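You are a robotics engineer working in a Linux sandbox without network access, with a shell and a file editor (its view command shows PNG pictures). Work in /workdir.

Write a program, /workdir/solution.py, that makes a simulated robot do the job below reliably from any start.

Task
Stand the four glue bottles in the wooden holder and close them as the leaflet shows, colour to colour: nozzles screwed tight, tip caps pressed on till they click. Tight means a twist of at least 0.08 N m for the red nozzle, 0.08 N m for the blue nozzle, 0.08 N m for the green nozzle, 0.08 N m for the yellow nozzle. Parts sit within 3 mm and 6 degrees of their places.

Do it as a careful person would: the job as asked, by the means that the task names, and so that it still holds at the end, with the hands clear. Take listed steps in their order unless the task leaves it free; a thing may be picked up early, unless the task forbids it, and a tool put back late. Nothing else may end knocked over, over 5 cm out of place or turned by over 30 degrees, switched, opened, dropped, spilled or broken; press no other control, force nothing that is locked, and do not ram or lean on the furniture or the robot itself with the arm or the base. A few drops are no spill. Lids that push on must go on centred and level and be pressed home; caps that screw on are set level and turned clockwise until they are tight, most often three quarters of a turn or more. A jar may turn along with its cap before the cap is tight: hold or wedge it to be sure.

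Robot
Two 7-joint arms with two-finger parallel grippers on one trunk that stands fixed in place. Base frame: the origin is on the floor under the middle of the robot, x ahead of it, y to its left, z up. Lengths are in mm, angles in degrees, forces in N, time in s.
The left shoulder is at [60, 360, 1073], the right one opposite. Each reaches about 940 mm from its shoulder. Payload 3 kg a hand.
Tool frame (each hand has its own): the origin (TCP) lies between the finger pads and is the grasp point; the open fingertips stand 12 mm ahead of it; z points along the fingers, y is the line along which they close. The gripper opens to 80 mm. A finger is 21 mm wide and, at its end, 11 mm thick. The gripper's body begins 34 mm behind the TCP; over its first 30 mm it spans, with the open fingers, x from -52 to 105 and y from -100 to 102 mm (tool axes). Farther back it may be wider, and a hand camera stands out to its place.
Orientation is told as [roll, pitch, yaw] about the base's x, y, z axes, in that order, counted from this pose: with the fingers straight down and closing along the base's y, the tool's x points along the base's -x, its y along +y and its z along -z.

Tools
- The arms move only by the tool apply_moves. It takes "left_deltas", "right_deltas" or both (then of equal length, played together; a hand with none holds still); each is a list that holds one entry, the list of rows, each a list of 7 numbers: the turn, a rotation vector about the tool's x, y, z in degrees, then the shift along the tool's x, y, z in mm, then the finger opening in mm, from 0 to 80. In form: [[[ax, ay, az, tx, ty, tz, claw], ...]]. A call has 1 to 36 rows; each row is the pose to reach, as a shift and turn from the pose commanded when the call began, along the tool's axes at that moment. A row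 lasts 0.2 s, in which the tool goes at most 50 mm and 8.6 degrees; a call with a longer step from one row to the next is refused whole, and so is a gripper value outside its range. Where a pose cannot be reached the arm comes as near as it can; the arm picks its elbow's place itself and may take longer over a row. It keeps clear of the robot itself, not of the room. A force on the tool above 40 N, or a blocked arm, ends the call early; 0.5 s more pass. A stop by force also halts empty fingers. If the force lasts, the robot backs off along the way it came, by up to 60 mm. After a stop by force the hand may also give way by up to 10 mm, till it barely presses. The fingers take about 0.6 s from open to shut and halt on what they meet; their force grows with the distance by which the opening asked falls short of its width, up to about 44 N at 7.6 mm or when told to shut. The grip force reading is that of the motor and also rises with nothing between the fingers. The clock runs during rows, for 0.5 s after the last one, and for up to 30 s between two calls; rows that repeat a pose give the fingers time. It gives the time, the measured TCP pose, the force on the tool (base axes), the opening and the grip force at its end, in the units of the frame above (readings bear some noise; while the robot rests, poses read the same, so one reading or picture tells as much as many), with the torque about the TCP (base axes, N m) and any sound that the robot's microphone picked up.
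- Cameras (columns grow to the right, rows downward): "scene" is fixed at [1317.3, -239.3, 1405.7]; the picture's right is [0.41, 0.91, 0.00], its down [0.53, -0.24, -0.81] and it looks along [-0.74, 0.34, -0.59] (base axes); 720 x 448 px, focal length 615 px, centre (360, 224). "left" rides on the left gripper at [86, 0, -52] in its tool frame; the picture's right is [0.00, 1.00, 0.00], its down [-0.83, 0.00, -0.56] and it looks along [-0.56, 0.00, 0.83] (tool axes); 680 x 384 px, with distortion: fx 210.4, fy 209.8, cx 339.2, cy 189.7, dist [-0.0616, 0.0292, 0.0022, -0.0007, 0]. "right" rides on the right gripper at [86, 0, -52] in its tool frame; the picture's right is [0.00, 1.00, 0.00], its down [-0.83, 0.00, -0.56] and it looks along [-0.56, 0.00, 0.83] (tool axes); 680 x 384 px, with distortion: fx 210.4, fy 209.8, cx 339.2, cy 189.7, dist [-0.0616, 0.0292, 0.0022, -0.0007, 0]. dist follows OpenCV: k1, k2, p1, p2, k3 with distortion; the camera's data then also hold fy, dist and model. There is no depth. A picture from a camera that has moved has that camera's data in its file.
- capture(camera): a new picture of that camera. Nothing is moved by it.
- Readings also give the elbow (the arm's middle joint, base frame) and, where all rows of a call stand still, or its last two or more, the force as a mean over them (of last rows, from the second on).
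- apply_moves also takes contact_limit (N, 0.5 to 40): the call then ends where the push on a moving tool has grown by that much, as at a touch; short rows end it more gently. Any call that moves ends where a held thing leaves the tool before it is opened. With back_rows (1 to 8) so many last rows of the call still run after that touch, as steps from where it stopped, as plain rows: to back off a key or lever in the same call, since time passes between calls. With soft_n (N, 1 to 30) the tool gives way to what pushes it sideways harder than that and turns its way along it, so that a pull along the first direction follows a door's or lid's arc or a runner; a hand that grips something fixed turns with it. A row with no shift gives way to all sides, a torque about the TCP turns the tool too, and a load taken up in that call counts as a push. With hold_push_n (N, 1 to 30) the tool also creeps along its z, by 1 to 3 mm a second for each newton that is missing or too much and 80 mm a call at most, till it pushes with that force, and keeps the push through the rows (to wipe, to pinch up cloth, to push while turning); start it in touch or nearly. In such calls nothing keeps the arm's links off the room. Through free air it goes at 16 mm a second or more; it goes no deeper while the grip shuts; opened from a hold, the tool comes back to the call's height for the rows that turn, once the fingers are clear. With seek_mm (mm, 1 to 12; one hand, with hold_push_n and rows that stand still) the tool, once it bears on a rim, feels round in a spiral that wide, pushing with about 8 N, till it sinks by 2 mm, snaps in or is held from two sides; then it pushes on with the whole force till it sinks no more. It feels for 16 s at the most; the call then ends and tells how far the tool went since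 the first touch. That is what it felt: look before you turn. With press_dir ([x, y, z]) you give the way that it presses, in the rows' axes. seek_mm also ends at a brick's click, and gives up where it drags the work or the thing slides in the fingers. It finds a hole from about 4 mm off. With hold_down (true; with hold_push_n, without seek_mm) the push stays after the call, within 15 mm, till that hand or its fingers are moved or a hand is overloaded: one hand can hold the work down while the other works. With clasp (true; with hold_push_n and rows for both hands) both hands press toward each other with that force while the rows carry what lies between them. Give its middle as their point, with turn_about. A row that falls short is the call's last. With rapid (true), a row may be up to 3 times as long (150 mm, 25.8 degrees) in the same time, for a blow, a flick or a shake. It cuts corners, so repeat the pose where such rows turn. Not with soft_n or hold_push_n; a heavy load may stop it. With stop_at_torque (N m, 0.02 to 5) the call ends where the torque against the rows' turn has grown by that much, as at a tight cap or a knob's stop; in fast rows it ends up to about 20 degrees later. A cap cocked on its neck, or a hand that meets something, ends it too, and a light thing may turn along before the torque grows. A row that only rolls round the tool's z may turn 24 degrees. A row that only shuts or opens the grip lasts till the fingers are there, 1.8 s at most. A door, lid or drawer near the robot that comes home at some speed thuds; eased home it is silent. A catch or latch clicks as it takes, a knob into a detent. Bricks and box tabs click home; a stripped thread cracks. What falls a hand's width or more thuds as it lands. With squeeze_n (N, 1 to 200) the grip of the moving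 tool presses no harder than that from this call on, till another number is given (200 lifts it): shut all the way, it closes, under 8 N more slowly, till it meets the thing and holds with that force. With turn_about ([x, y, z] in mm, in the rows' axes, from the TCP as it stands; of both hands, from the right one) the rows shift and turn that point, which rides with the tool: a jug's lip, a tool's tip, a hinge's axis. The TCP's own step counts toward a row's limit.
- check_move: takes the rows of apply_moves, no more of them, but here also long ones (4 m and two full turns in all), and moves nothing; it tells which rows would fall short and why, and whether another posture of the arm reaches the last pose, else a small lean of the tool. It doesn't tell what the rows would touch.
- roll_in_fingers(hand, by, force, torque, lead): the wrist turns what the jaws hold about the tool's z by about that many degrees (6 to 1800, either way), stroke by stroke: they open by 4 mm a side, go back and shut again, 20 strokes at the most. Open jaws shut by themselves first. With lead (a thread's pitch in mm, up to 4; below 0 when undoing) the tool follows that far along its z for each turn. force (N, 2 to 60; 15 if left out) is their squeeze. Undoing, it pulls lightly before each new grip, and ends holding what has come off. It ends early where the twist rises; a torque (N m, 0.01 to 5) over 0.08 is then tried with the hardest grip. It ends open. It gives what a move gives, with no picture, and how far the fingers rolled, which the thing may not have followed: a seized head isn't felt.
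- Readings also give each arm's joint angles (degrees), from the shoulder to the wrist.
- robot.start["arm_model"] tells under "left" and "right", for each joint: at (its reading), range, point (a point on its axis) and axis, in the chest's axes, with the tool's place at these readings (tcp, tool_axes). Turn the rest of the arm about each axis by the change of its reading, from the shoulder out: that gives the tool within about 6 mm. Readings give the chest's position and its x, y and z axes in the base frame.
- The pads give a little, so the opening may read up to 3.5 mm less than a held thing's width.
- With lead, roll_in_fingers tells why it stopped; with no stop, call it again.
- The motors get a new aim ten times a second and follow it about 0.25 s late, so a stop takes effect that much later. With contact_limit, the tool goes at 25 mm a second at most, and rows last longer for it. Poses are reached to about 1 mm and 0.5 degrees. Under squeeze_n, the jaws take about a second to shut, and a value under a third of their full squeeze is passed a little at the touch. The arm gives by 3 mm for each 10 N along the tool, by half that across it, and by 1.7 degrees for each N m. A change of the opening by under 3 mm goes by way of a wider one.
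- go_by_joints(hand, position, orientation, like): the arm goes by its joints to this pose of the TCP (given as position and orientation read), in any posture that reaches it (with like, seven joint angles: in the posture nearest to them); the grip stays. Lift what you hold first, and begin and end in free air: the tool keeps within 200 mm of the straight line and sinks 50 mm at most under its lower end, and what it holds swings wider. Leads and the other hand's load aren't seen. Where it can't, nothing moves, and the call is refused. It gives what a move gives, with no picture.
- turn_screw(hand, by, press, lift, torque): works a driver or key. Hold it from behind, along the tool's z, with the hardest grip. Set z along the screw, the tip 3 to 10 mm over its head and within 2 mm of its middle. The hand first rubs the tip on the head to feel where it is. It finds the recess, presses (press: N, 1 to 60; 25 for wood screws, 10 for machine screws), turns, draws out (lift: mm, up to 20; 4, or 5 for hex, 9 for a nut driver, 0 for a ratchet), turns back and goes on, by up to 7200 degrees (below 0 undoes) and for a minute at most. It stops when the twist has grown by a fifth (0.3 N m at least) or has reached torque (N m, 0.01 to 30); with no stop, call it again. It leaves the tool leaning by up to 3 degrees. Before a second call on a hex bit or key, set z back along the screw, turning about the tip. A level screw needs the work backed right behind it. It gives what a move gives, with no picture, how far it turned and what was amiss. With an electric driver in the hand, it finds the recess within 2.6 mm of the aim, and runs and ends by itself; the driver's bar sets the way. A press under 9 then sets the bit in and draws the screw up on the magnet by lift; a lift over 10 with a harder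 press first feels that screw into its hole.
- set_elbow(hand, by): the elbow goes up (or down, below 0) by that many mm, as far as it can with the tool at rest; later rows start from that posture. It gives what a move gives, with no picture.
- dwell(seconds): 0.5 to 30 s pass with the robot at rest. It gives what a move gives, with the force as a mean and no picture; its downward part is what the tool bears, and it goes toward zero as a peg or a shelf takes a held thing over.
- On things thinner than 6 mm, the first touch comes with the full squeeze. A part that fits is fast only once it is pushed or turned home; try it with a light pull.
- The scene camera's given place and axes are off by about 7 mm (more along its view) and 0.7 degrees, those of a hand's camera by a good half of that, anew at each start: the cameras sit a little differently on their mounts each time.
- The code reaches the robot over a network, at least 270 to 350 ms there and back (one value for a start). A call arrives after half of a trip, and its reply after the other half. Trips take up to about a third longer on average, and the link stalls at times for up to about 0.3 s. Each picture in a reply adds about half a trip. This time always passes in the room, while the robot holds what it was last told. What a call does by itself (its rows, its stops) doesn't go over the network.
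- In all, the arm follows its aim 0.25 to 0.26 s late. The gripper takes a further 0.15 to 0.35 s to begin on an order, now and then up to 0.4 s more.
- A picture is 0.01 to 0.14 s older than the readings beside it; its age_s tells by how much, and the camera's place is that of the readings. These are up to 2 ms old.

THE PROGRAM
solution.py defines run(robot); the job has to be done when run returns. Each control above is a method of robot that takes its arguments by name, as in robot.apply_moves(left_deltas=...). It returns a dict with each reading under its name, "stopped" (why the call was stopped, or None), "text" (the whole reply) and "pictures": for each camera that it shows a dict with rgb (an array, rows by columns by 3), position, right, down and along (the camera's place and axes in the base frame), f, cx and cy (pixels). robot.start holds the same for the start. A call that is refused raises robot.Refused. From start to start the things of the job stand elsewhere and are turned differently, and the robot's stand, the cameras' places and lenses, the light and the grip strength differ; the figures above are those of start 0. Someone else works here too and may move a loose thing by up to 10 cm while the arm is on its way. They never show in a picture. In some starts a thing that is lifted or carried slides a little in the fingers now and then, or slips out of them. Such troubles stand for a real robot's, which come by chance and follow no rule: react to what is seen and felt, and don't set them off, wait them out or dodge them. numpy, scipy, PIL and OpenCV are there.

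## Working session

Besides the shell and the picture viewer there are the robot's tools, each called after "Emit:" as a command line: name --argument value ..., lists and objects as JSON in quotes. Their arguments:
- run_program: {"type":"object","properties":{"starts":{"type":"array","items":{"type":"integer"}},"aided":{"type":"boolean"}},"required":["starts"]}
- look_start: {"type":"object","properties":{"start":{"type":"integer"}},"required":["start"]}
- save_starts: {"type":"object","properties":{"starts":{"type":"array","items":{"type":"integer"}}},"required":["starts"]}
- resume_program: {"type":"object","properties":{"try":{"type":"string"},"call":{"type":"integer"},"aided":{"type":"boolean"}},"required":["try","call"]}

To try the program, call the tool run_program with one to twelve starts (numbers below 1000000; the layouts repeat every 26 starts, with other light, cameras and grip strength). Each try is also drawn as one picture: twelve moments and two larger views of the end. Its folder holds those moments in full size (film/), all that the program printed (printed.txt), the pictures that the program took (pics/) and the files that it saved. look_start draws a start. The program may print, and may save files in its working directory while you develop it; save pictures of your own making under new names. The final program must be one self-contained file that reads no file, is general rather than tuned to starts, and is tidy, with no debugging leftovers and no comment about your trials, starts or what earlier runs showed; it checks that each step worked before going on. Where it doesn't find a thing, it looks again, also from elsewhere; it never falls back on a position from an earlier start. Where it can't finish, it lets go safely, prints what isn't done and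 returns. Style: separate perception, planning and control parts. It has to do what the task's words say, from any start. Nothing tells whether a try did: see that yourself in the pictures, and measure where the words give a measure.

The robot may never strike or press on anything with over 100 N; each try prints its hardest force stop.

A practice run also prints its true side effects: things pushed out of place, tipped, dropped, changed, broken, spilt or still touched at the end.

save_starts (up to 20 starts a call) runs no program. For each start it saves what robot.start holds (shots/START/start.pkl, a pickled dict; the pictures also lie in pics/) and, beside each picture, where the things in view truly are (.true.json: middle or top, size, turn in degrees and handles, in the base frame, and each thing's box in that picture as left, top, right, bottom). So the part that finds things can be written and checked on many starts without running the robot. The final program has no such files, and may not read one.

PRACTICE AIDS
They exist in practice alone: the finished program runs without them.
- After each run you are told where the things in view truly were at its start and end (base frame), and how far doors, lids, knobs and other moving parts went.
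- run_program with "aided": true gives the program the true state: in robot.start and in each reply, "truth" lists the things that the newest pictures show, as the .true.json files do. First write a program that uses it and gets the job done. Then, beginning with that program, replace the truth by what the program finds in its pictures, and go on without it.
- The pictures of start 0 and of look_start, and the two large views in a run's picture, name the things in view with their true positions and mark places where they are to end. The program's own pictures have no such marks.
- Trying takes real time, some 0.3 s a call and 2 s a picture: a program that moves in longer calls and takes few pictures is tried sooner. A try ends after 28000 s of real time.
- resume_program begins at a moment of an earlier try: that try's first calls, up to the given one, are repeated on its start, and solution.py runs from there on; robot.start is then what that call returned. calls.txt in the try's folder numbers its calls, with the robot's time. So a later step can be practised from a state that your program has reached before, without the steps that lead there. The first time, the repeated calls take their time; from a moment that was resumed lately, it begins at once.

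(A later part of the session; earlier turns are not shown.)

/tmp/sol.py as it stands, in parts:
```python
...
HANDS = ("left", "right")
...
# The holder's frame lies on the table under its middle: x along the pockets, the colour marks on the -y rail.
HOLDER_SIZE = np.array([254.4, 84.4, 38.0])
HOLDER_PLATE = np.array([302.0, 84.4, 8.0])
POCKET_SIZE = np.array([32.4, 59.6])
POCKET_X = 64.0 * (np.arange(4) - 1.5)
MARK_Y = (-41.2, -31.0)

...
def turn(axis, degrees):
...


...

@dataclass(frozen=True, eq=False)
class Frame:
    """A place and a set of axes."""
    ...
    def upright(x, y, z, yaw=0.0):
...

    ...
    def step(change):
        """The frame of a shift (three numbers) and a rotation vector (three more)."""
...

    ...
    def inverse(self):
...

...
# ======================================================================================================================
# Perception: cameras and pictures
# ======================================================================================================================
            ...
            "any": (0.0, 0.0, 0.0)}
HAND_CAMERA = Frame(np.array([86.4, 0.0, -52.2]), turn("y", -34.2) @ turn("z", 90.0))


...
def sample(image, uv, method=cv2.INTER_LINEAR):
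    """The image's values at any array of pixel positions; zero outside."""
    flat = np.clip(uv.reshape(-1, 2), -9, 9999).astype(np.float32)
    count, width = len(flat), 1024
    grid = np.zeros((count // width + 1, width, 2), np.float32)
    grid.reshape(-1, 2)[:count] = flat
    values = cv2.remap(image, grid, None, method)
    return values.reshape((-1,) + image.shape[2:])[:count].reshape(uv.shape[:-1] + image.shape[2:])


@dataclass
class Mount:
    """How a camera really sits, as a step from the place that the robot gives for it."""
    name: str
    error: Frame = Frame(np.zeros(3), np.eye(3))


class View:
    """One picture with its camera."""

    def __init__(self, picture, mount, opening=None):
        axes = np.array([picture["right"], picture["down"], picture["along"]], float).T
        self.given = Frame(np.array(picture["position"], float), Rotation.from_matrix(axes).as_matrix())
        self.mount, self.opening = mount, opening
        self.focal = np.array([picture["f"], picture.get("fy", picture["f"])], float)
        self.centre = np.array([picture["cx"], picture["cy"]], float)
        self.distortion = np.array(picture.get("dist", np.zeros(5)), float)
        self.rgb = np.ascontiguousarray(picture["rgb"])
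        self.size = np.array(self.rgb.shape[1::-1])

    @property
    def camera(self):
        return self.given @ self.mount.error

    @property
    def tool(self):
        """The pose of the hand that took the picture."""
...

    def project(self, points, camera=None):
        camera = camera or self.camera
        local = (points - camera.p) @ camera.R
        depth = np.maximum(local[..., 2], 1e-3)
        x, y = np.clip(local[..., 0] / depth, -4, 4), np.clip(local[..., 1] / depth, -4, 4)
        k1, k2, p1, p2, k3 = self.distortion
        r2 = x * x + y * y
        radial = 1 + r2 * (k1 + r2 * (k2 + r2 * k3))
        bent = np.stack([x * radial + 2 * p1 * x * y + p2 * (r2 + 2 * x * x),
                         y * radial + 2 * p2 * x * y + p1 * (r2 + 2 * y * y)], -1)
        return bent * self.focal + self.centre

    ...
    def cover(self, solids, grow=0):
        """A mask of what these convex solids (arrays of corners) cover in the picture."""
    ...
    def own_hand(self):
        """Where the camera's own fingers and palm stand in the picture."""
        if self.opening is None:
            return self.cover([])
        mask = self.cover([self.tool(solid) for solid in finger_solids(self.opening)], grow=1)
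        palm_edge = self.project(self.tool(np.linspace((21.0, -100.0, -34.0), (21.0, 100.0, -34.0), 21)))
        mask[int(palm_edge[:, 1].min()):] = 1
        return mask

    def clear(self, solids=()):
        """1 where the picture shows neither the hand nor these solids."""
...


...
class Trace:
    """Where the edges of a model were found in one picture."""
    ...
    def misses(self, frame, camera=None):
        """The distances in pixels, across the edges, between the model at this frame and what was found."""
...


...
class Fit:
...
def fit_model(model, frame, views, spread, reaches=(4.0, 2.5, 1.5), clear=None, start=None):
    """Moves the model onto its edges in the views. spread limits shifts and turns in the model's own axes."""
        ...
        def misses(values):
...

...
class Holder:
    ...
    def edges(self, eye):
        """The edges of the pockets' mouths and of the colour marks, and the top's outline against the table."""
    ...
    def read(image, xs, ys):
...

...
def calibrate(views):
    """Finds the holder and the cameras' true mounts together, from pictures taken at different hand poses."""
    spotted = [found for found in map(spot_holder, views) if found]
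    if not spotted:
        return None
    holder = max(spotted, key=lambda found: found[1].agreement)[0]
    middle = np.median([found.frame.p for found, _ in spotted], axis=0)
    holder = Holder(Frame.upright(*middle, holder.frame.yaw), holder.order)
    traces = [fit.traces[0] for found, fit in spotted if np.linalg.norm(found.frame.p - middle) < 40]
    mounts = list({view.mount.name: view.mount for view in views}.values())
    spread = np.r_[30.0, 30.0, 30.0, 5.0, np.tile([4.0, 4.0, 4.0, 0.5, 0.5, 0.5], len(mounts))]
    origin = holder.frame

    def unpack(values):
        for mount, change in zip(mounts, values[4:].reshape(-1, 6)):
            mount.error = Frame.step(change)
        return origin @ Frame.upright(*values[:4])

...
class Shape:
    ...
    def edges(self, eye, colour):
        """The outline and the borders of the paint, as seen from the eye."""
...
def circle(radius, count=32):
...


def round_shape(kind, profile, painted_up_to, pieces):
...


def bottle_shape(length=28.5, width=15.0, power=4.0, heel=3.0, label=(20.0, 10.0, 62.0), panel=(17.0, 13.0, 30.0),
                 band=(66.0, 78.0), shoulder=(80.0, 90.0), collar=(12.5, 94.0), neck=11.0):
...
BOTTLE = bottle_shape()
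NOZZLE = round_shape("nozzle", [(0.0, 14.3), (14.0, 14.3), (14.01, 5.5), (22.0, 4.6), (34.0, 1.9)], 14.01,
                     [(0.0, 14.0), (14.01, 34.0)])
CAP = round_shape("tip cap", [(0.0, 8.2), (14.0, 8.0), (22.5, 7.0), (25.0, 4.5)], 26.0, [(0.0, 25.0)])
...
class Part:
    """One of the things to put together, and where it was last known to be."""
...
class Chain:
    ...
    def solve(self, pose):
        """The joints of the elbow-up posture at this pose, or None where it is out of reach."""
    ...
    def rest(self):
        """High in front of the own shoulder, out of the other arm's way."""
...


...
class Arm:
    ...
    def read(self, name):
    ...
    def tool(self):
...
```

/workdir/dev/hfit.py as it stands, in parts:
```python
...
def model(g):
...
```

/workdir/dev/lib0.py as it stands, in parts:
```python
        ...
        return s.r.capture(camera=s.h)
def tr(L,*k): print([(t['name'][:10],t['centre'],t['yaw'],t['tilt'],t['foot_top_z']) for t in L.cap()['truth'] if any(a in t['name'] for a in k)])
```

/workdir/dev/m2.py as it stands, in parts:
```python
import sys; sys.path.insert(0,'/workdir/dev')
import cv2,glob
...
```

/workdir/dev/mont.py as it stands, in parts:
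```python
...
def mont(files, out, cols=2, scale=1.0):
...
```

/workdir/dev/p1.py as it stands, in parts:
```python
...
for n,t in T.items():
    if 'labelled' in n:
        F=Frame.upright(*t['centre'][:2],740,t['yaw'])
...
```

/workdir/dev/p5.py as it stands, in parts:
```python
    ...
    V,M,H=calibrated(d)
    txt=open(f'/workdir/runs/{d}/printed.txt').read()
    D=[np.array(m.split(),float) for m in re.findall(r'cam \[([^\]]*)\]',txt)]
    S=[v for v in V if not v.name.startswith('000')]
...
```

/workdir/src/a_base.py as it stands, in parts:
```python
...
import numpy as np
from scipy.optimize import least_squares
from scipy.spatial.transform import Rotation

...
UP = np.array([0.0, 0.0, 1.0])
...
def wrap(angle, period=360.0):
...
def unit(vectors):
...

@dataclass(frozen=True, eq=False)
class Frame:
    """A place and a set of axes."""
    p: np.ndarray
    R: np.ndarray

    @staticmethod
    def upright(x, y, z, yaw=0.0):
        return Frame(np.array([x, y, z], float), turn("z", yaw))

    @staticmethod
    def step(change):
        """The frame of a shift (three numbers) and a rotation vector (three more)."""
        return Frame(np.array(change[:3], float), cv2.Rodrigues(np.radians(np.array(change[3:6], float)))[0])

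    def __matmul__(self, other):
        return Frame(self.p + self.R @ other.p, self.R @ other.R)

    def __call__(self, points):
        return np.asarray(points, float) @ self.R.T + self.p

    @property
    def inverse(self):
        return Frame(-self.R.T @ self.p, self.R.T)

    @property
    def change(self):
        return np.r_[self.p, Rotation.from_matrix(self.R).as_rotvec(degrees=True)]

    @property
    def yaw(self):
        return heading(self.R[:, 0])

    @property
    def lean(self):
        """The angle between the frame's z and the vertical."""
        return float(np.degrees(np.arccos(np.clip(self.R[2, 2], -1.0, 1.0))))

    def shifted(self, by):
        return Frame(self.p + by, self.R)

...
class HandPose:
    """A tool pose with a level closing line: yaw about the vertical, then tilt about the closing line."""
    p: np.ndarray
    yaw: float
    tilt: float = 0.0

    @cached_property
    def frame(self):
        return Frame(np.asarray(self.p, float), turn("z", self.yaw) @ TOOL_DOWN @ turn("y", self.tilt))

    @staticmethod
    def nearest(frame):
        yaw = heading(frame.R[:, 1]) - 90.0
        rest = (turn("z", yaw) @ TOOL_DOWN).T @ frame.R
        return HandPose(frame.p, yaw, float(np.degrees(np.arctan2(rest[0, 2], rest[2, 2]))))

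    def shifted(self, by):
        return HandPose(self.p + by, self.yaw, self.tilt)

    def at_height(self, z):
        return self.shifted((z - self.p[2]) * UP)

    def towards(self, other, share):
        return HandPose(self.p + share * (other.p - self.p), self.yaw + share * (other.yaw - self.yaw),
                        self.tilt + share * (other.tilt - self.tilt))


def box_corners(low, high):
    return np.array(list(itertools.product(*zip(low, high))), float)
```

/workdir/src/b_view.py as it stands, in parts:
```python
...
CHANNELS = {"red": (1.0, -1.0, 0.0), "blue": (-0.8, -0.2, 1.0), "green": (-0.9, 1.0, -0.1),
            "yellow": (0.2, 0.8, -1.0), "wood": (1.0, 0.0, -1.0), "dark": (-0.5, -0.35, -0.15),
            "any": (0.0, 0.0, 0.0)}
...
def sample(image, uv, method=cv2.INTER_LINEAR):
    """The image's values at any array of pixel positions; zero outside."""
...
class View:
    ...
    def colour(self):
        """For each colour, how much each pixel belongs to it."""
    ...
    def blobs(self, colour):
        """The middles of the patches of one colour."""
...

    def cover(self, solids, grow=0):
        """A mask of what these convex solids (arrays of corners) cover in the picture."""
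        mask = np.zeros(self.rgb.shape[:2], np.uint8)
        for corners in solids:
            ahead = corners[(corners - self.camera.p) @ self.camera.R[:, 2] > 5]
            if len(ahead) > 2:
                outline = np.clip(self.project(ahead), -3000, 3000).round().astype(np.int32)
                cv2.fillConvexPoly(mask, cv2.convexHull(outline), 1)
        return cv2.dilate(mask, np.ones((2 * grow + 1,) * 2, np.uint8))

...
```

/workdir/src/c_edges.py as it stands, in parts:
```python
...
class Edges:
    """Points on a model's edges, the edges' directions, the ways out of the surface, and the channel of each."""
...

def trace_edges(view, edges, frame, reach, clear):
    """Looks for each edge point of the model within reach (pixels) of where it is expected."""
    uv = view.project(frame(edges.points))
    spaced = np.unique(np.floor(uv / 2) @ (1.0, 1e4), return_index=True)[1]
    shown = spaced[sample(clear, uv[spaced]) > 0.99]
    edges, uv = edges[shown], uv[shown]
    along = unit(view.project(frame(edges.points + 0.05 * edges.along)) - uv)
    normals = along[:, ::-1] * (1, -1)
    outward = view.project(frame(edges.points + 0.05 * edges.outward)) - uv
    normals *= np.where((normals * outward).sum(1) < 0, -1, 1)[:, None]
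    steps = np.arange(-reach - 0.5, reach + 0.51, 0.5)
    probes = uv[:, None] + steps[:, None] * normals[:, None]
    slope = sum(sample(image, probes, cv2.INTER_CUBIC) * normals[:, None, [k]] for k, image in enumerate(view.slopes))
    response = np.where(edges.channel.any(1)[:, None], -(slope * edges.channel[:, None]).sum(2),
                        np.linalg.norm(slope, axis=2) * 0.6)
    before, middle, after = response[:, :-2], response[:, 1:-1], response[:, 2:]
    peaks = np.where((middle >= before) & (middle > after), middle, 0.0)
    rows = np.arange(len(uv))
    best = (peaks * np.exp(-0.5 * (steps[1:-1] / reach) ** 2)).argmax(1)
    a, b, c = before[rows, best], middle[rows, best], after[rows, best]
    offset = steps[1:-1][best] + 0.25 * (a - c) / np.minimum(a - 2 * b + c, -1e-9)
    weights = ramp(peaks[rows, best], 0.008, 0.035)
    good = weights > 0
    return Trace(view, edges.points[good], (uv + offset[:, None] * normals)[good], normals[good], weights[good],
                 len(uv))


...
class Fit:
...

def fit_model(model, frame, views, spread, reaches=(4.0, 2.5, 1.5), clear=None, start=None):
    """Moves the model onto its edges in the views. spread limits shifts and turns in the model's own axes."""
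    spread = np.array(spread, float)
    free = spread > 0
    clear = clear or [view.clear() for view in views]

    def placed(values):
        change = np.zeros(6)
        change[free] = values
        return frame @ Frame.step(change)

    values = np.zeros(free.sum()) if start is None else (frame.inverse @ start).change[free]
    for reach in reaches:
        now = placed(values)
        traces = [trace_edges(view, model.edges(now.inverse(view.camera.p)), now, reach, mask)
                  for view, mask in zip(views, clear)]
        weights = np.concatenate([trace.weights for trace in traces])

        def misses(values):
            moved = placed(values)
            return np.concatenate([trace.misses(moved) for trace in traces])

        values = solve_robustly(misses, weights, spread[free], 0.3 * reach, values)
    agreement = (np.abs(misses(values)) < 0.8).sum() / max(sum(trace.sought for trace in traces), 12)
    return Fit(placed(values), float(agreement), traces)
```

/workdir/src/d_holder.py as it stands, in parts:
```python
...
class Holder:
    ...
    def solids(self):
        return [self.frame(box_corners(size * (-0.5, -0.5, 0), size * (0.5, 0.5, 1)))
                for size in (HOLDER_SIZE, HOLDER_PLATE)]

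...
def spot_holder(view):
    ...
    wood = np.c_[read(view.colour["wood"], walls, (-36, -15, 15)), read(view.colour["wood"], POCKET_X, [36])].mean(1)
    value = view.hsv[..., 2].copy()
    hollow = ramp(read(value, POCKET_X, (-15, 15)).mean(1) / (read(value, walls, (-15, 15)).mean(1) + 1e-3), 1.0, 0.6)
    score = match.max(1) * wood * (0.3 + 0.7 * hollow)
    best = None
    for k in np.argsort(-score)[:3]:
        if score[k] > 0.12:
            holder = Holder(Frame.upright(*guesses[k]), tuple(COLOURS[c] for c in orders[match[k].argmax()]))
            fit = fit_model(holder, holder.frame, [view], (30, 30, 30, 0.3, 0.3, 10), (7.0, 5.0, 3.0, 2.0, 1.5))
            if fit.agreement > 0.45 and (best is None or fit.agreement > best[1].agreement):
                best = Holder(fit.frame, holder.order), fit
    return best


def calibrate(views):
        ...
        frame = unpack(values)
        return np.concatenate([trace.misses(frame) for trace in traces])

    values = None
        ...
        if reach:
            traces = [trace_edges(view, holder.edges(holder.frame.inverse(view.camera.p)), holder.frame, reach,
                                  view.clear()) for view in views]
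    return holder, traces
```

```bash
cd /workdir && python3 - <<'EOF'
s=open('src/b_view.py').read()
s=s.replace('''HAND_CAMERA = Frame(np.array([86.4, 0.0, -52.2]), turn("y", -34.2) @ turn("z", 90.0))
''','')
a=s.index('@dataclass\nclass Mount'); b=s.index('    def project(')
s=s[:a]+'''class Mount:
    """Where a camera sits on its hand: the place that the robot gives for it, and the error of that place."""

    def __init__(self, picture, tool):
        axes = np.array([picture["right"], picture["down"], picture["along"]], float).T
        self.given = tool.inverse @ Frame(np.array(picture["position"], float), Rotation.from_matrix(axes).as_matrix())
        self.error = Frame.step(np.zeros(6))


class View:
    """One picture, with the pose and the opening of the hand that took it."""

    def __init__(self, picture, mount, tool, opening):
        self.mount, self.tool, self.opening = mount, tool, opening
        self.focal = np.array([picture["f"], picture.get("fy", picture["f"])], float)
        self.centre = np.array([picture["cx"], picture["cy"]], float) - 0.5
        self.distortion = np.array(picture.get("dist", np.zeros(5)), float)
        self.rgb = np.ascontiguousarray(picture["rgb"])

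    @property
    def camera(self):
        return self.tool @ self.mount.given @ self.mount.error

'''+s[b:]
s=s.replace('''        if self.opening is None:
            return self.cover([])
''','')
open('src/b_view.py','w').write(s)
s=open('src/d_holder.py').read()
s=s.replace("mounts = list({view.mount.name: view.mount for view in views}.values())","mounts = list(dict.fromkeys(view.mount for view in views))")
open('src/d_holder.py','w').write(s)
s=open('src/a_base.py').read()
s=s.replace("[254.4, 84.4, 38.0]","[254.4, 85.0, 38.0]").replace("[302.0, 84.4, 8.0]","[302.0, 85.0, 8.0]").replace("[32.4, 59.6]","[32.4, 59.4]").replace("(-41.2, -31.0)","(-41.2, -31.2)")
open('src/a_base.py','w').write(s)
EOF
cat > dev/load.py <<'EOF'
import sys,glob,json,pickle,types,os,time,re
import numpy as np, cv2
sys.path.insert(0,'/workdir/dev')
from mont import mont
np.set_printoptions(precision=2,suppress=True,linewidth=200)
os.system('cat /workdir/src/*.py > /tmp/sol.py')
sys.path.insert(0,'/tmp')
from sol import *
import sol
HAND_CAMERA = Frame(np.array([86.4, 0.0, -52.2]), turn("y", -34.2) @ turn("z", 90.0))
def pic(path):
    j=json.load(open(path[:-4]+'.json')); j['rgb']=cv2.imread(path)[...,::-1].copy(); return j
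def pic_tool(p):
    axes=np.array([p["right"],p["down"],p["along"]],float).T
    return Frame(np.array(p['position'],float),Rotation.from_matrix(axes).as_matrix())@HAND_CAMERA.inverse
def truth(s):
    T={}
    for c in ['scene','left','right']:
        for t in json.load(open(f'/workdir/shots/{s%26}/pics/000_{c}.true.json'))['things']: T[t['name']]=t
    return T
def start(s): return pickle.load(open(f'/workdir/shots/{s%26}/start.pkl','rb'))
def start_views(s):
    d=start(s)['pictures']
    return [View(d[c],Mount(d[c],pic_tool(d[c])),pic_tool(d[c]),80) for c in HANDS]
def run_views(d,mounts=None,opening=80):
    V=[]; mounts=mounts or {}
    D=[np.array(m.split(),float) for m in re.findall(r'cam \[([^\]]*)\]',open(f'/workdir/runs/{d}/printed.txt').read())]
    for f in sorted(glob.glob(f'/workdir/runs/{d}/pics/*.png')):
        c=f[:-4].split('_')[-1]
        if c=='scene': continue
        p=pic(f); tool=pic_tool(p)
        if c not in mounts: mounts[c]=Mount(p,tool)
        name=os.path.basename(f)[:-4]
        if D and not name.startswith('000'): tool=tool@Frame.step(-D.pop(0))
        v=View(p,mounts[c],tool,opening); v.name=name; v.hand=c; V.append(v)
    return V,mounts
def calibrated(d):
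    V,M=run_views(d)
    fn=f'/tmp/cal_{d}.pkl'
    if os.path.exists(fn):
        hp,hy,order,E=pickle.load(open(fn,'rb'))
        for c in E: M[c].error=Frame.step(E[c])
        return V,M,Holder(Frame.upright(*hp,hy),order)
    holder,tr=calibrate(V)
    pickle.dump((holder.frame.p,holder.frame.yaw,holder.order,{c:M[c].error.change for c in M}),open(fn,'wb'))
    return V,M,holder
def parts_of(T):
    P=[]
    for n,t in T.items():
        for k,S in (('labelled',BOTTLE),('nozzle',NOZZLE),('tip cap',CAP)):
            if k in n: P.append(Part(S,n.replace('-',' ').split()[0],Frame.upright(*t['centre'][:2],t['foot_top_z'][0],t['yaw'])))
    return P
def crop(view,part,frame=None,size=60,out=300,trace=None,gain=1.3):
    frame=frame or part.frame
    uv=view.project(frame(part.shape.rings.reshape(-1,3))); c=(uv.min(0)+uv.max(0))/2; size=max(np.ptp(uv,axis=0).max()*1.25,20)
    s=out/size; A=np.array([[s,0,out/2-s*c[0]],[0,s,out/2-s*c[1]]])
    im=cv2.warpAffine(np.clip(view.rgb[...,::-1]*gain,0,255).astype(np.uint8),A,(out,out),flags=cv2.INTER_CUBIC)
    e=part.edges(frame.inverse(view.camera.p))
    for p in view.project(frame(e.points))*s+A[:,2]: cv2.circle(im,tuple(int(x*8) for x in p),8,(255,0,255),-1,cv2.LINE_AA,3)
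    if trace is not None:
        for p in trace.found*s+A[:,2]: cv2.circle(im,tuple(int(x*8) for x in p),6,(255,255,0),-1,cv2.LINE_AA,3)
    return im
EOF
rm /tmp/cal_*; cd dev; cat > p6.py <<'EOF'
from load import *
from scipy.spatial import cKDTree
kind=sys.argv[1]
def mk(x):
    if kind=='bottle': return bottle_shape(x[0],x[1],x[2],x[3],tuple(x[4:7]),tuple(x[7:10]),tuple(x[10:12]),tuple(x[12:14]),tuple(x[14:16]),x[16])
    if kind=='nozzle': return round_shape("nozzle", [(0.0, x[0]), (x[1], x[2]), (x[1]+.01, x[3]), (22.0, x[4]), (x[5], x[6])], x[1]+.01,[(0.0, x[1]), (x[1]+.01, x[5])])
    return round_shape("tip cap", [(0.0, x[0]), (14.0, x[1]), (x[2], x[3]), (x[4], x[5])], 26.0, [(0.0, 26.0)])
x=np.array({'bottle':[28.5,15,4,3,20,10,62,17,13,30,66,78,80,90,12.5,94,11],'nozzle':[14.3,14.5,14.3,5.5,4.6,34,1.9],'tip cap':[8.2,8,22.5,7,24.9,4.5]}[kind],float)
groups=[]
for d,s in (('011_start0',0),('011_start4',4),('011_start6',6)):
    V,M,H=calibrated(d); P=parts_of(truth(s))
    print(d,H.frame.p,[M[c].error.change for c in HANDS])
    for p in P:
        if p.shape.kind==kind:
            Vs=[v for v in V if np.linalg.norm(v.camera.p-p.frame.p)<330]
            if len(Vs)>1: groups.append([p,Vs,[v.clear([q for o in P if o is not p and np.linalg.norm(o.frame.p-v.camera.p)<np.linalg.norm(p.frame.p-v.camera.p)+20 for q in o.solids]+H.solids) for v in Vs],(2,2,.2,0,0,3*(kind=='bottle'))])
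    if s==0:
        C,_=run_views('010_start0',M); C={v.name[:3]:v for v in C if v.hand=='left'}; Q={str(p):p for p in P}
        for n,name,F,op in [('037','yellow nozzle',None,28),('037','red tip cap',None,28),('037','green nozzle',None,28),('015','red nozzle',None,29),('015','green bottle',None,29),('140','blue bottle',None,16),('052','yellow bottle',None,28),('023','red bottle',None,29),('140','green tip cap',Frame.upright(697,60,886),16),('140','green nozzle',Frame.upright(697,60,844),16),('023','green bottle',Frame.upright(697,60,784,90),29),('052','green nozzle',Frame.upright(697,61,859),28),('054','green nozzle',Frame.upright(696,61,850),28)]:
            if kind in name:
                v=C[n]; v.opening=op; groups.append([Part(Q[name].shape,Q[name].colour,F or Q[name].frame),[v],[v.clear()],(2,2,.4,0,0,3*(kind=='bottle'))])
for it in range(4):
    S=mk(x); dS=[mk(x+1e-4*e) for e in np.eye(len(x))]; tree=cKDTree(S.seams)
    A=np.zeros((len(x),len(x))); b=np.zeros(len(x)); R=[]; ag=[]; off=[]
    for p,Vs,cl,sp in groups:
        p.shape=S; f=fit_model(p,p.frame,Vs,sp,(2.5,1.5),cl); ag.append(f.agreement); off.append((f.frame.p-p.frame.p))
        r=np.concatenate([t.misses(f.frame) for t in f.traces]); w=np.concatenate([t.weights for t in f.traces])/(1+(r/.4)**2)*4
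        if not len(r): continue
        J=[]
        for D in dS:
            J.append((np.concatenate([Trace(t.view,D.seams[tree.query(t.points)[1]] if len(t.points) else t.points,t.found,t.normals,t.weights,0).misses(f.frame) for t in f.traces])-r)/1e-4)
        J=np.array(J).T
        K=np.array([(np.concatenate([t.misses(f.frame@Frame.step(1e-3*np.eye(6)[k])) for t in f.traces])-r)/1e-3 for k in (0,1,2,5)]).T
        KK=K.T@(K*w[:,None])+np.diag([.25,.25,100,.1]); JK=J.T@(K*w[:,None])
        g=K.T@(w*r)+np.r_[0,0,100*(f.frame.p[2]-p.frame.p[2]),0]
        A+=J.T@(J*w[:,None])-JK@np.linalg.solve(KK,JK.T); b+=J.T@(w*r)-JK@np.linalg.solve(KK,g); R.append(r)
    x-=np.linalg.solve(A+np.eye(len(x))*2,b)
    print(np.median(abs(np.concatenate(R))).round(3),np.mean(ag).round(3),x, 'off',np.mean(off,0),np.std(off,0))
EOF
python3 p6.py bottle; python3 p6.py nozzle | tail -4; python3 p6.py 'tip cap' | tail -4
```

```text
011_start0 [664.83  59.87 739.46] [array([-1.  , -1.58, -3.56,  0.09, -0.14, -0.21]), array([ 4.26,  1.15, -1.32, -0.33, -0.16,  0.21])]
011_start4 [724.64 -74.36 739.38] [array([ 0.11,  1.67,  4.01, -0.5 ,  0.25,  0.28]), array([-3.73, -3.08,  2.5 , -0.23, -0.32,  0.27])]
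011_start6 [464.92 109.75 739.8 ] [array([ 1.82, -0.05, -9.03, -0.18, -0.1 ,  0.06]), array([ 1.19, -3.1 ,  3.76, -0.23,  0.17,  0.34])]
0.277 0.819 [14.06 14.66 14.28  5.35  4.92 34.11  1.73] off [-0.22 -0.15  0.1 ] [0.25 0.37 0.2 ]
0.228 0.865 [13.94 14.72 14.27  5.28  5.03 34.18  1.68] off [-0.32 -0.25  0.08] [0.31 0.41 0.15]
0.219 0.867 [13.88 14.75 14.27  5.26  5.07 34.2   1.67] off [-0.36 -0.28  0.05] [0.33 0.45 0.16]
0.219 0.867 [13.84 14.75 14.27  5.24  5.09 34.22  1.67] off [-0.39 -0.3   0.04] [0.34 0.47 0.16]
0.437 0.794 [ 7.92  7.76 22.52  6.6  24.73  4.04] off [-0.11 -0.2  -0.22] [0.58 0.41 0.28]
0.247 0.909 [ 7.76  7.67 22.56  6.53 24.81  4.01] off [-0.24 -0.25  0.03] [0.55 0.41 0.11]
0.216 0.907 [ 7.67  7.62 22.59  6.5  24.87  3.97] off [-0.26 -0.27  0.05] [0.59 0.47 0.13]
0.211 0.902 [ 7.62  7.59 22.6   6.5  24.91  3.94] off [-0.27 -0.28  0.05] [0.61 0.48 0.13]Traceback (most recent call last):
  File "/workdir/dev/p6.py", line 31, in <module>
    J.append((np.concatenate([Trace(t.view,D.seams[tree.query(t.points)[1]] if len(t.points) else t.points,t.found,t.normals,t.weights,0).misses(f.frame) for t in f.traces])-r)/1e-4)
                                           ~~~~~~~^^^^^^^^^^^^^^^^^^^^^^^^^
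IndexError: index 2177 is out of bounds for axis 0 with size 2156
```

```bash
cd /workdir/dev; sed -i "s/\[28.5,15,4,3,20,10,62,17,13,30,66,78,80,90,12.5,94,11\]/[28.4,14.9,4.05,3.1,20,10.2,62,17,13,30,66,78,80,90,12.5,94,11]/" p6.py; python3 p6.py bottle | tail -4; sed -i 's/if len(Vs)>1: groups/if 0: groups/' p6.py;  python3 p6.py nozzle | tail -1; python3 p6.py 'tip cap' | tail -1; python3 p6.py bottle | tail -1
```

```text
0.47 0.676 [28.42 14.84  4.25  3.65 19.94  9.95 62.   16.6  14.54 30.42 66.13 77.74 80.52 90.1  12.46 94.26 10.68] off [-0.11  0.08 -0.07] [0.49 0.56 0.23]
0.378 0.75 [28.45 14.81  4.36  3.99 19.91  9.87 62.01 16.42 14.86 30.59 66.2  77.66 80.76 90.2  12.47 94.58 10.51] off [-0.14  0.12 -0.02] [0.47 0.56 0.19]
0.347 0.769 [28.47 14.79  4.42  4.21 19.89  9.85 62.01 16.34 15.02 30.65 66.25 77.62 80.88 90.26 12.49 94.82 10.4 ] off [-0.14  0.14 -0.02] [0.45 0.57 0.2 ]
0.337 0.779 [28.48 14.79  4.46  4.33 19.88  9.84 62.02 16.3  15.1  30.67 66.28 77.6  80.94 90.32 12.51 95.08 10.34] off [-0.15  0.16 -0.  ] [0.44 0.6  0.22]
0.17 0.895 [14.39 14.44 14.27  5.2   5.06 33.97  1.68] off [-0.29 -0.18 -0.03] [0.23 0.43 0.18]
0.08 1.0 [ 8.32  8.09 22.4   6.58 24.58  3.91] off [-1.12 -0.14 -0.02] [0.16 0.44 0.03]
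0.22 0.791 [28.46 14.79  4.45  4.   20.   10.04 62.27 16.61 14.99 30.7  66.17 77.84 81.11 90.27 12.36 94.56 10.1 ] off [-0.66  0.65 -0.01] [0.34 0.61 0.36]
```

```bash
cd /workdir && python3 - <<'EOF'
s=open('src/a_base.py').read()
s=s.replace("from scipy.optimize import least_squares\n","from scipy.spatial import ConvexHull\n")
s=s[:s.index("def box_corners")]+'''@dataclass(frozen=True, eq=False)
class Solid:
    """A convex body: its corners, and the outward normals and offsets of its faces."""
    corners: np.ndarray
    normals: np.ndarray
    offsets: np.ndarray

    @staticmethod
    def around(corners):
        planes = np.unique(ConvexHull(corners).equations.round(3), axis=0)
        return Solid(np.array(corners, float), planes[:, :3], planes[:, 3])

    @staticmethod
    def box(low, high):
        return Solid.around(list(itertools.product(*zip(low, high))))

    def at(self, frame):
        normals = self.normals @ frame.R.T
        return Solid(frame(self.corners), normals, self.offsets - normals @ frame.p)

    def down_to(self, level):
        """The solid together with all that lies under it."""
        return Solid.around(np.vstack([self.corners, self.corners * (1, 1, 0) + level * UP]))

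    def distance(self, points):
        """How far the points are outside at the least; negative inside."""
        return (points @ self.normals.T + self.offsets).max(-1)

    def hides(self, points, eye, margin):
        """Whether the solid, grown by the margin, holds each point or stands between it and the eye."""
        outside = points @ self.normals.T + self.offsets - margin
        rate = (eye - points) @ self.normals.T
        crossing = -outside / np.where(np.abs(rate) < 1e-9, 1e-9, rate)
        return (np.where(rate <= -1e-9, crossing, 0.0).max(1, initial=0.0)
                < np.where(rate > -1e-9, crossing, 1.0).min(1, initial=1.0))


def finger_solids(opening):
    """Convex pieces of the two fingers in the tool's frame."""
    sections = [(12.0, 9.0, 0.0, 11.0), (-6.0, 9.5, 0.0, 15.0), (-20.0, 10.5, 6.0, 23.0), (-36.0, 10.5, 0.0, 26.5)]
    rings = [np.array([(x, opening / 2 + y, z) for x in (-half, half) for y in (inner, outer)])
             for z, half, inner, outer in sections]
    return [Solid.around(np.vstack(pair) * (1, side, 1)) for pair in zip(rings, rings[1:]) for side in (-1, 1)]
'''
open('src/a_base.py','w').write(s)

s=open('src/b_view.py').read()
s=s[:s.index("    def cover(")]+'''    @cached_property
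    def fingers(self):
        return [solid.at(self.tool) for solid in finger_solids(self.opening)]

    @cached_property
    def frame_mask(self):
        """1 but for the picture's border and the strip that the palm takes up."""
        palm = self.project(self.tool(np.linspace((21.0, -100.0, -34.0), (21.0, 100.0, -34.0), 21)))
        mask = np.zeros(self.rgb.shape[:2], np.float32)
        mask[3:min(int(palm[:, 1].min()), len(mask) - 3), 3:-3] = 1
        return mask

    @cached_property
    def open_mask(self):
        """1 where the picture shows neither palm nor fingers."""
        mask = self.frame_mask.copy()
        for solid in self.fingers:
            cv2.fillConvexPoly(mask, cv2.convexHull(self.project(solid.corners).round().astype(np.int32)), 0)
        return mask

    def shows(self, points, solids=()):
        """Which of these points are in the picture and not behind the fingers or the solids."""
        shown = sample(self.frame_mask, self.project(points)) > 0.99
        for solid in (*self.fingers, *solids):
            shown[shown] = ~solid.hides(points[shown], self.camera.p, 0.8)
        return shown
'''
open('src/b_view.py','w').write(s)

s=open('src/c_edges.py').read()
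s=s.replace("def trace_edges(view, edges, frame, reach, clear):","def trace_edges(view, model, frame, reach, solids=()):")
s=s.replace('''    uv = view.project(frame(edges.points))
    spaced''','''    edges = model.edges(frame.inverse(view.camera.p))
    uv = view.project(frame(edges.points))
    spaced''')
s=s.replace("spaced[sample(clear, uv[spaced]) > 0.99]","spaced[view.shows(frame(edges.points[spaced]), solids)]")
s=s.replace("reaches=(4.0, 2.5, 1.5), clear=None, start=None","solids=(), reaches=(4.0, 2.5, 1.5), start=None")
s=s.replace("    clear = clear or [view.clear() for view in views]\n","")
s=s.replace('''        now = placed(values)
        traces = [trace_edges(view, model.edges(now.inverse(view.camera.p)), now, reach, mask)
                  for view, mask in zip(views, clear)]
''','''        traces = [trace_edges(view, model, placed(values), reach, solids) for view in views]
''')
open('src/c_edges.py','w').write(s)

s=open('src/d_holder.py').read()
s=s.replace('''        return [self.frame(box_corners(size * (-0.5, -0.5, 0), size * (0.5, 0.5, 1)))
''','''        return [Solid.box(size * (-0.5, -0.5, 0), size * (0.5, 0.5, 1)).at(self.frame)
''')
s=s.replace("(30, 30, 30, 0.3, 0.3, 10), (7.0,","(30, 30, 30, 0.3, 0.3, 10), (), (7.0,")
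s=s.replace('''            traces = [trace_edges(view, holder.edges(holder.frame.inverse(view.camera.p)), holder.frame, reach,
                                  view.clear()) for view in views]''','''            traces = [trace_edges(view, holder, holder.frame, reach) for view in views]''')
open('src/d_holder.py','w').write(s)
EOF
cat > src/e_shapes.py <<'EOF'


# ======================================================================================================================
# Perception: the shapes of the parts
# ======================================================================================================================

class Shape:
    """A part as a mesh of rings round its z axis, from the foot up, with some faces painted in its colour."""

    def __init__(self, kind, levels, spacing, painted, pieces):
        self.kind = kind
        coarse = np.array([np.c_[outline, np.full(len(outline), z)] for z, outline in levels])
        self.size = np.ptp(coarse, axis=(0, 1))
        self.solids = [Solid.around(coarse[list(piece), ::2].reshape(-1, 3)) for piece in pieces]
        rings = [coarse[0] * (1e-3, 1e-3, 1), coarse[0]]
        for low, high in zip(coarse, coarse[1:]):
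            rings += list(np.linspace(low, high, int(np.linalg.norm(high - low, axis=1).mean() / spacing) + 2)[1:])
        rings = np.array(rings + [coarse[-1] * (1e-3, 1e-3, 1)])
        beside = np.roll(rings, -1, axis=1)
        across = np.cross(beside[1:] - rings[:-1], rings[1:] - beside[:-1]).reshape(-1, 3)
        self.middles = (rings[:-1] + rings[1:] + beside[:-1] + beside[1:]).reshape(-1, 3) / 4
        self.normals, self.areas = unit(across), np.linalg.norm(across, axis=1) / 2
        self.paint = painted(self.middles)
        faces = np.arange(len(self.areas)).reshape(-1, rings.shape[1])
        starts = np.vstack([rings[1:-1].reshape(-1, 3), beside[:-1].reshape(-1, 3)])
        ends = np.vstack([beside[1:-1].reshape(-1, 3), beside[1:].reshape(-1, 3)])
        self.seams, self.seam_ways = (starts + ends) / 2, unit(ends - starts)
        self.seam_faces = (np.r_[faces[:-1].ravel(), faces.ravel()],
                           np.r_[faces[1:].ravel(), np.roll(faces, -1, axis=1).ravel()])

    def edges(self, eye, colour):
        """The outline and the borders of the paint, as seen from the eye."""
        facing = (unit(eye - self.middles) * self.normals).sum(1)
        first, second = self.seam_faces
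        outline = (facing[first] > 0) != (facing[second] > 0)
        border = (np.minimum(facing[first], facing[second]) > 0.2) & (self.paint[first] != self.paint[second])
        inner = np.where(np.where(outline, facing[first] > 0, self.paint[first]), first, second)
        outward = np.where(outline[:, None], self.normals[first] + self.normals[second],
                           self.seams - self.middles[inner])
        edges = Edges(self.seams, self.seam_ways, unit(outward), self.paint[inner, None] * np.array(CHANNELS[colour]))
        edges = edges[outline | border]
        for solid in self.solids:
            edges = edges[~solid.hides(edges.points, eye, -0.5)]
        return edges

    @cached_property
    def template(self):
        """Points, normals and kinds: 0 on the paint, 1 on the bare surface, 2 just off the paint's outline."""
        chance = np.random.default_rng(0)
        chosen = [chance.choice(np.nonzero(group)[0], count, p=self.areas[group] / self.areas[group].sum())
                  for group, count in ((self.paint, 70), (~self.paint, 30)) if group.any()]
        faces = np.concatenate(chosen)
        ways = unit(chance.normal(size=(70, 3)))
        paint = self.middles[self.paint]
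        halo = paint[(ways @ paint.T).argmax(1)] + 4.0 * ways
        return (np.vstack([self.middles[faces], halo]), np.vstack([self.normals[faces], ways]),
                np.r_[~self.paint[faces], np.full(len(halo), 2)])


def round_shape(kind, profile, painted_up_to, pieces):
    angles = np.linspace(0, 2 * np.pi, 32, endpoint=False)
    levels = [(z, radius * np.c_[np.cos(angles), np.sin(angles)]) for z, radius in profile]
    return Shape(kind, levels, 3.0, lambda points: points[:, 2] <= painted_up_to, pieces)


def bottle_shape():
    half, power = np.array([28.5, 14.8]), 4.45
    label, panel, band = (20.0, 10.0, 62.1), (16.6, 15.0, 30.7), (29.0, 66.2, 77.8)
    xs = np.r_[half[0] * np.cos(np.radians([0, 2, 8, 17, 28, 40, 52])) ** (2 / power), label[0], panel[0], 11.5, 5.5]
    quarter = np.c_[xs, half[1] * np.maximum(1 - (xs / half[0]) ** power, 0) ** (1 / power)]
    side = np.vstack([quarter, (0.0, half[1]), quarter[:0:-1] * (-1, 1)])
    body = np.vstack([side, -side])
    neck = unit(body / half)
    levels = [(0.0, body * (1 - 4.0 / half)), (1.2, body * (1 - 1.2 / half))]
    levels += [(z, body) for z in (4.0, label[1], *panel[1:], label[2], *band[1:], 81.0)]
    levels += [(81.0 + 9.3 * np.sin(a), np.cos(a) * body + (1 - np.cos(a)) * 12.4 * neck) for a in np.radians([30, 60, 90])]
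    levels += [(94.6, 12.4 * neck), (94.7, 10.2 * neck), (106.0, 10.2 * neck)]

    def painted(points):
        x, z = np.abs(points[:, 0]), points[:, 2]
        within = [(x < reach) & (z > low) & (z < high) for reach, low, high in (label, panel, band)]
        return within[0] & ~within[1] | within[2]

    return Shape("bottle", levels, 7.0, painted, [(0, 2, 9, 11, 12), (14, 15)])


BOTTLE = bottle_shape()
NOZZLE = round_shape("nozzle", [(0.0, 14.35), (14.45, 14.3), (14.46, 5.2), (22.0, 5.05), (34.0, 1.7)], 14.46,
                     [(0, 1), (2, 3, 4)])
CAP = round_shape("tip cap", [(0.0, 8.25), (14.0, 8.05), (22.4, 6.6), (24.7, 3.9)], 25.0, [(0, 1, 2, 3)])


@dataclass(eq=False)
class Part:
    """One of the things to put together, and where it was last known to be."""
    shape: Shape
    colour: str
    frame: Frame = None

    def __str__(self):
        return f"{self.colour} {self.shape.kind}"

    def edges(self, eye):
        return self.shape.edges(eye, self.colour)

    @property
    def solids(self):
        return [solid.at(self.frame) for solid in self.shape.solids] if self.frame else []
EOF
cat > src/f_search.py <<'EOF'


# ======================================================================================================================
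# Perception: searching for a part
# ======================================================================================================================

def likeness(part, places, axes, views):
    """For each pose of the part, how well its colour fills its own paint in the views and stays off the rest."""
    points, normals, kinds = part.shape.template
    world = places[:, None] + points @ axes.transpose(0, 2, 1)
    normals = normals @ axes.transpose(0, 2, 1)
    total, weight = np.zeros(len(places)), np.zeros(len(places))
    for view in views:
        sight = view.camera.p - world.mean(1)
        facing = (normals @ unit(sight)[:, :, None])[..., 0]
        share = np.where(kinds == 2, 0.7 * (np.abs(facing) < 0.3), np.maximum(facing, 0.0))
        uv = view.project(world)
        seen = share * sample(view.open_mask, uv)
        coloured = seen * sample(view.colour[part.colour], uv)
        on, off = (coloured[:, group].sum(1) / (seen[:, group].sum(1) + 1e-6) for group in (kinds == 0, kinds > 0))
        trust = (seen.sum(1) / share.sum(1)) ** 2 * np.minimum(1.0, 250.0 / np.linalg.norm(sight, axis=1)) ** 2
        total, weight = total + trust * (on - off), weight + trust
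    return total / (weight + 0.1)


def candidates(part, rest, views):
    """Places where the part, resting like this, would explain a patch of its colour in one of the views."""
    middle = rest(part.shape.middles[part.shape.paint].mean(0))
    spots = [np.zeros((0, 3))]
    for view in views:
        patches = view.blobs(part.colour)
        if len(patches):
            rays = view.rays(patches)
            rays = rays[rays[:, 2] < -0.3]
            spots.append(view.camera.p + rays * ((middle[2] - view.camera.p[2]) / rays[:, 2:]))
    spots = np.vstack(spots)
    return spots[np.unique(np.floor(spots[:, :2] / 5), axis=0, return_index=True)[1]], middle


def search(part, rest, views, allowed):
    """The likeliest pose of the part, resting like this anywhere that is allowed, and its likeness."""
    spots, middle = candidates(part, rest, views)
    spots = spots[allowed(spots)]
    if not len(spots):
        return None, 0.0
    yaws = np.arange(0.0, 360.0, 45.0) if rest.lean > 5 else np.arange(0.0, 180.0, 30.0 if part.shape is BOTTLE else 180.0)
    poses = np.array([(x, y, yaw) for x, y, _ in spots for yaw in yaws])
    chance = np.random.default_rng(0)
    scale = np.array([1.0, 1.0, 0.0]) * part.shape.size[0] / 6 + (0.0, 0.0, 15.0)
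    for keep, spread in ((24, 1.0), (12, 0.6), (6, 0.3), (3, 0.15), (1, 0.0)):
        spins = turn("z", poses[:, 2:])
        places = np.c_[poses[:, :2], np.full(len(poses), middle[2])] + spins @ (rest.p - middle)
        scores = likeness(part, places, spins @ rest.R, views)
        best = np.argsort(-scores)[:keep]
        poses = np.vstack([poses[best], np.repeat(poses[best], 10, 0) + spread * scale * chance.normal(size=(10 * len(best), 3))])
    return Frame(places[best[0]], spins[best[0]] @ rest.R), float(scores[best[0]])
EOF
cd dev; sed -i 's/part.shape.rings.reshape(-1,3)/part.shape.seams/' load.py; cat > p7.py <<'EOF'
from load import *
for d,s in (('011_start0',0),('011_start4',4),('011_start6',6)):
    V,M,H=calibrated(d); P=parts_of(truth(s)); t0=time.time()
    for p in P:
        t=time.time()
        F,sc=search(p,Frame.upright(0,0,H.table),V,lambda q:np.linalg.norm(q-H.frame.p,axis=1)<450)
        F2,sc2=search(p,Frame.upright(0,0,H.table),V,lambda q:(np.linalg.norm(q-H.frame.p,axis=1)<450)&(np.linalg.norm((q-p.frame.p)[:,:2],axis=1)>70))
        t1=time.time()-t
        sol_=[q for o in P if o is not p for q in o.solids]+H.solids
        f=fit_model(p,F,V,(4,4,0,0,0,8*(p.shape is BOTTLE)),sol_); f2=fit_model(p,F2,V,(4,4,0,0,0,8*(p.shape is BOTTLE)),sol_)
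        print(f'{str(p):15s}',(F.p-p.frame.p)[:2],'%.2f'%sc,(f.frame.p-p.frame.p)[:2],'%5.1f'%(wrap(f.frame.yaw-p.frame.yaw,180)*(p.shape is BOTTLE)),'%.2f'%f.agreement,'| false %.2f %.2f'%(sc2,f2.agreement),'%.1f %.1f'%(t1/2,(time.time()-t-t1)/2))
EOF
python3 p7.py
```

```text
red bottle      [-0.54  0.92] 0.74 [-0.13  0.16]  -0.8 0.70 | false 0.33 0.11 1.1 0.7
blue bottle     [0.77 0.12] 0.69 [0.25 0.44]  -0.1 0.75 | false 0.32 0.07 0.6 0.6
green bottle    [-0.54  1.22] 0.58 [0.19 0.67]   1.0 0.69 | false 0.35 0.10 0.5 0.6
yellow bottle   [-0.09  0.36] 0.60 [0.22 0.55]  -0.5 0.70 | false 0.52 0.14 0.7 0.6
red nozzle      [0.98 1.68] 0.68 [0.33 0.59]   0.0 0.82 | false 0.48 0.03 0.3 0.4
red tip cap     [-0.4  -0.59] 0.87 [-0.57  0.15]   0.0 0.78 | false 0.56 0.57 0.3 0.4
blue nozzle     [-0.06 -0.18] 0.82 [-0.16  0.09]   0.0 0.75 | false 0.53 0.17 0.3 0.4
blue tip cap    [1.27 0.97] 0.89 [1.   0.03]  -0.0 0.83 | false 0.56 0.40 0.3 0.3
green nozzle    [ 0.3  -0.65] 0.85 [ 0.33 -0.03]   0.0 0.74 | false 0.35 0.07 0.3 0.4
green tip cap   [-1.66  0.55] 0.87 [-0.  0.]   0.0 0.84 | false 0.61 0.49 0.3 0.4
yellow nozzle   [ 0.38 -1.23] 0.85 [ 0.36 -1.04]   0.0 0.78 | false 0.38 0.07 0.4 0.4
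yellow tip cap  [-1.24 -0.94] 0.87 [-0.05 -0.05]   0.0 0.82 | false 0.64 0.40 0.3 0.4
red bottle      [-0.45 -0.24] 0.72 [ 0.14 -0.41]  -0.5 0.69 | false 0.28 0.10 1.2 0.7
blue bottle     [0.06 0.3 ] 0.48 [-0.13  0.21]   0.4 0.66 | false 0.32 0.09 0.5 0.6
green bottle    [-0.21 -0.62] 0.75 [ 0.5  -0.93]  -0.2 0.74 | false 0.28 0.10 0.5 0.6
yellow bottle   [-0.1  -0.54] 0.73 [-0.36 -0.03]   0.3 0.70 | false 0.51 0.09 0.6 0.6
red nozzle      [0.64 0.96] 0.80 [0.51 0.58]  -0.0 0.80 | false 0.48 0.07 0.3 0.4
red tip cap     [0.61 0.45] 0.83 [ 0.   -0.34]   0.0 0.77 | false 0.62 0.53 0.3 0.3
blue nozzle     [-0.54 -0.57] 0.82 [-0.39 -0.5 ]   0.0 0.73 | false 0.25 0.14 0.3 0.4
blue tip cap    [144.06 -53.01] 0.58 [143.89 -56.27]   0.0 0.19 | false 0.58 0.23 0.3 0.4
green nozzle    [ 0.24 -0.95] 0.87 [-0.17 -1.01]   0.0 0.78 | false 0.52 0.04 0.3 0.4
green tip cap   [-0.34  0.53] 0.87 [-0.38 -0.32]   0.0 0.60 | false 0.62 0.50 0.3 0.3
yellow nozzle   [-0.95 -0.11] 0.88 [-0.5  -0.22]   0.0 0.82 | false 0.51 0.06 0.3 0.4
yellow tip cap  [ 0.15 -0.86] 0.95 [-0.1 -0.8]  -0.0 0.88 | false 0.62 0.33 0.3 0.3
red bottle      [-0.02 -0.82] 0.68 [ 0.16 -0.22]  -0.1 0.70 | false 0.32 0.09 1.1 0.7
blue bottle     [-0.9  -0.59] 0.54 [-0.6 -0.1]   0.2 0.69 | false 0.31 0.09 0.5 0.6
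green bottle    [0.61 0.29] 0.65 [-0.25  0.28]  -0.7 0.69 | false 0.33 0.09 0.6 0.6
yellow bottle   [ 0.19 -0.11] 0.73 [0.27 0.1 ]   0.3 0.69 | false 0.52 0.10 0.6 0.6
red nozzle      [-0.84  0.35] 0.78 [-0.36  0.41]   0.0 0.75 | false 0.41 0.06 0.3 0.4
red tip cap     [-0.01 -1.02] 0.88 [ 0.11 -0.53]   0.0 0.76 | false 0.55 0.37 0.3 0.4
blue nozzle     [ 0.15 -1.12] 0.87 [-0.04 -0.7 ]  -0.0 0.72 | false 0.47 0.06 0.4 0.4
blue tip cap    [-0.34  0.02] 0.90 [-0.32 -0.24]  -0.0 0.74 | false 0.59 0.33 0.3 0.3
green nozzle    [-0.52  0.51] 0.81 [-0.44  0.1 ]  -0.0 0.79 | false 0.20 0.02 0.3 0.4
green tip cap   [-1.8   1.11] 0.87 [0.07 0.07]   0.0 0.75 | false 0.56 0.47 0.3 0.4
yellow nozzle   [ 0.82 -0.78] 0.87 [ 0.38 -0.91]  -0.0 0.81 | false 0.58 0.25 0.3 0.4
yellow tip cap  [-0.47  0.44] 0.92 [ 0.05 -0.3 ]  -0.0 0.79 | false 0.69 0.55 0.2 0.3
```

```bash
cd /workdir/dev; cat > p8.py <<'EOF'
from load import *
V,M,H=calibrated('011_start4'); P={str(p):p for p in parts_of(truth(4))}; p=P['blue tip cap']; print(p.frame.p,H.frame.inverse(p.frame.p))
ims=[]
for v in V:
    uv=v.project(p.frame((0,0,12.))); im=cv2.getRectSubPix(v.rgb[...,::-1].copy(),(60,60),tuple(map(float,np.clip(uv,0,700))))
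    ims.append(cv2.resize(im,(200,200),interpolation=cv2.INTER_CUBIC)); print(v.name,uv,likeness(p,p.frame.p[None],p.frame.R[None],[v]))
mont(ims,'/tmp/m.png',7)
EOF
python3 p8.py
```

```text
[ 499. -127.  740.] [-122.12 -196.9     0.62]
000_left [130.75 109.73] [0.7]
000_right [397.15 113.29] [0.76]
004_right [203.85 163.55] [0.65]
006_right [ -457.   -2160.34] [0.]
009_right [396.44  53.  ] [0.7]
011_right [515.5  210.95] [0.59]
014_right [451.66 308.72] [0.]
016_right [375.59 258.35] [0.21]
022_left [385.4    2.18] [0.25]
024_left [  -63.21 -5103.46] [0.]
027_left [229.63 163.45] [0.6]
029_left [232.52 226.67] [0.18]
032_left [327.75 338.49] [-0.]
034_left [436.55 223.26] [-0.08]
```

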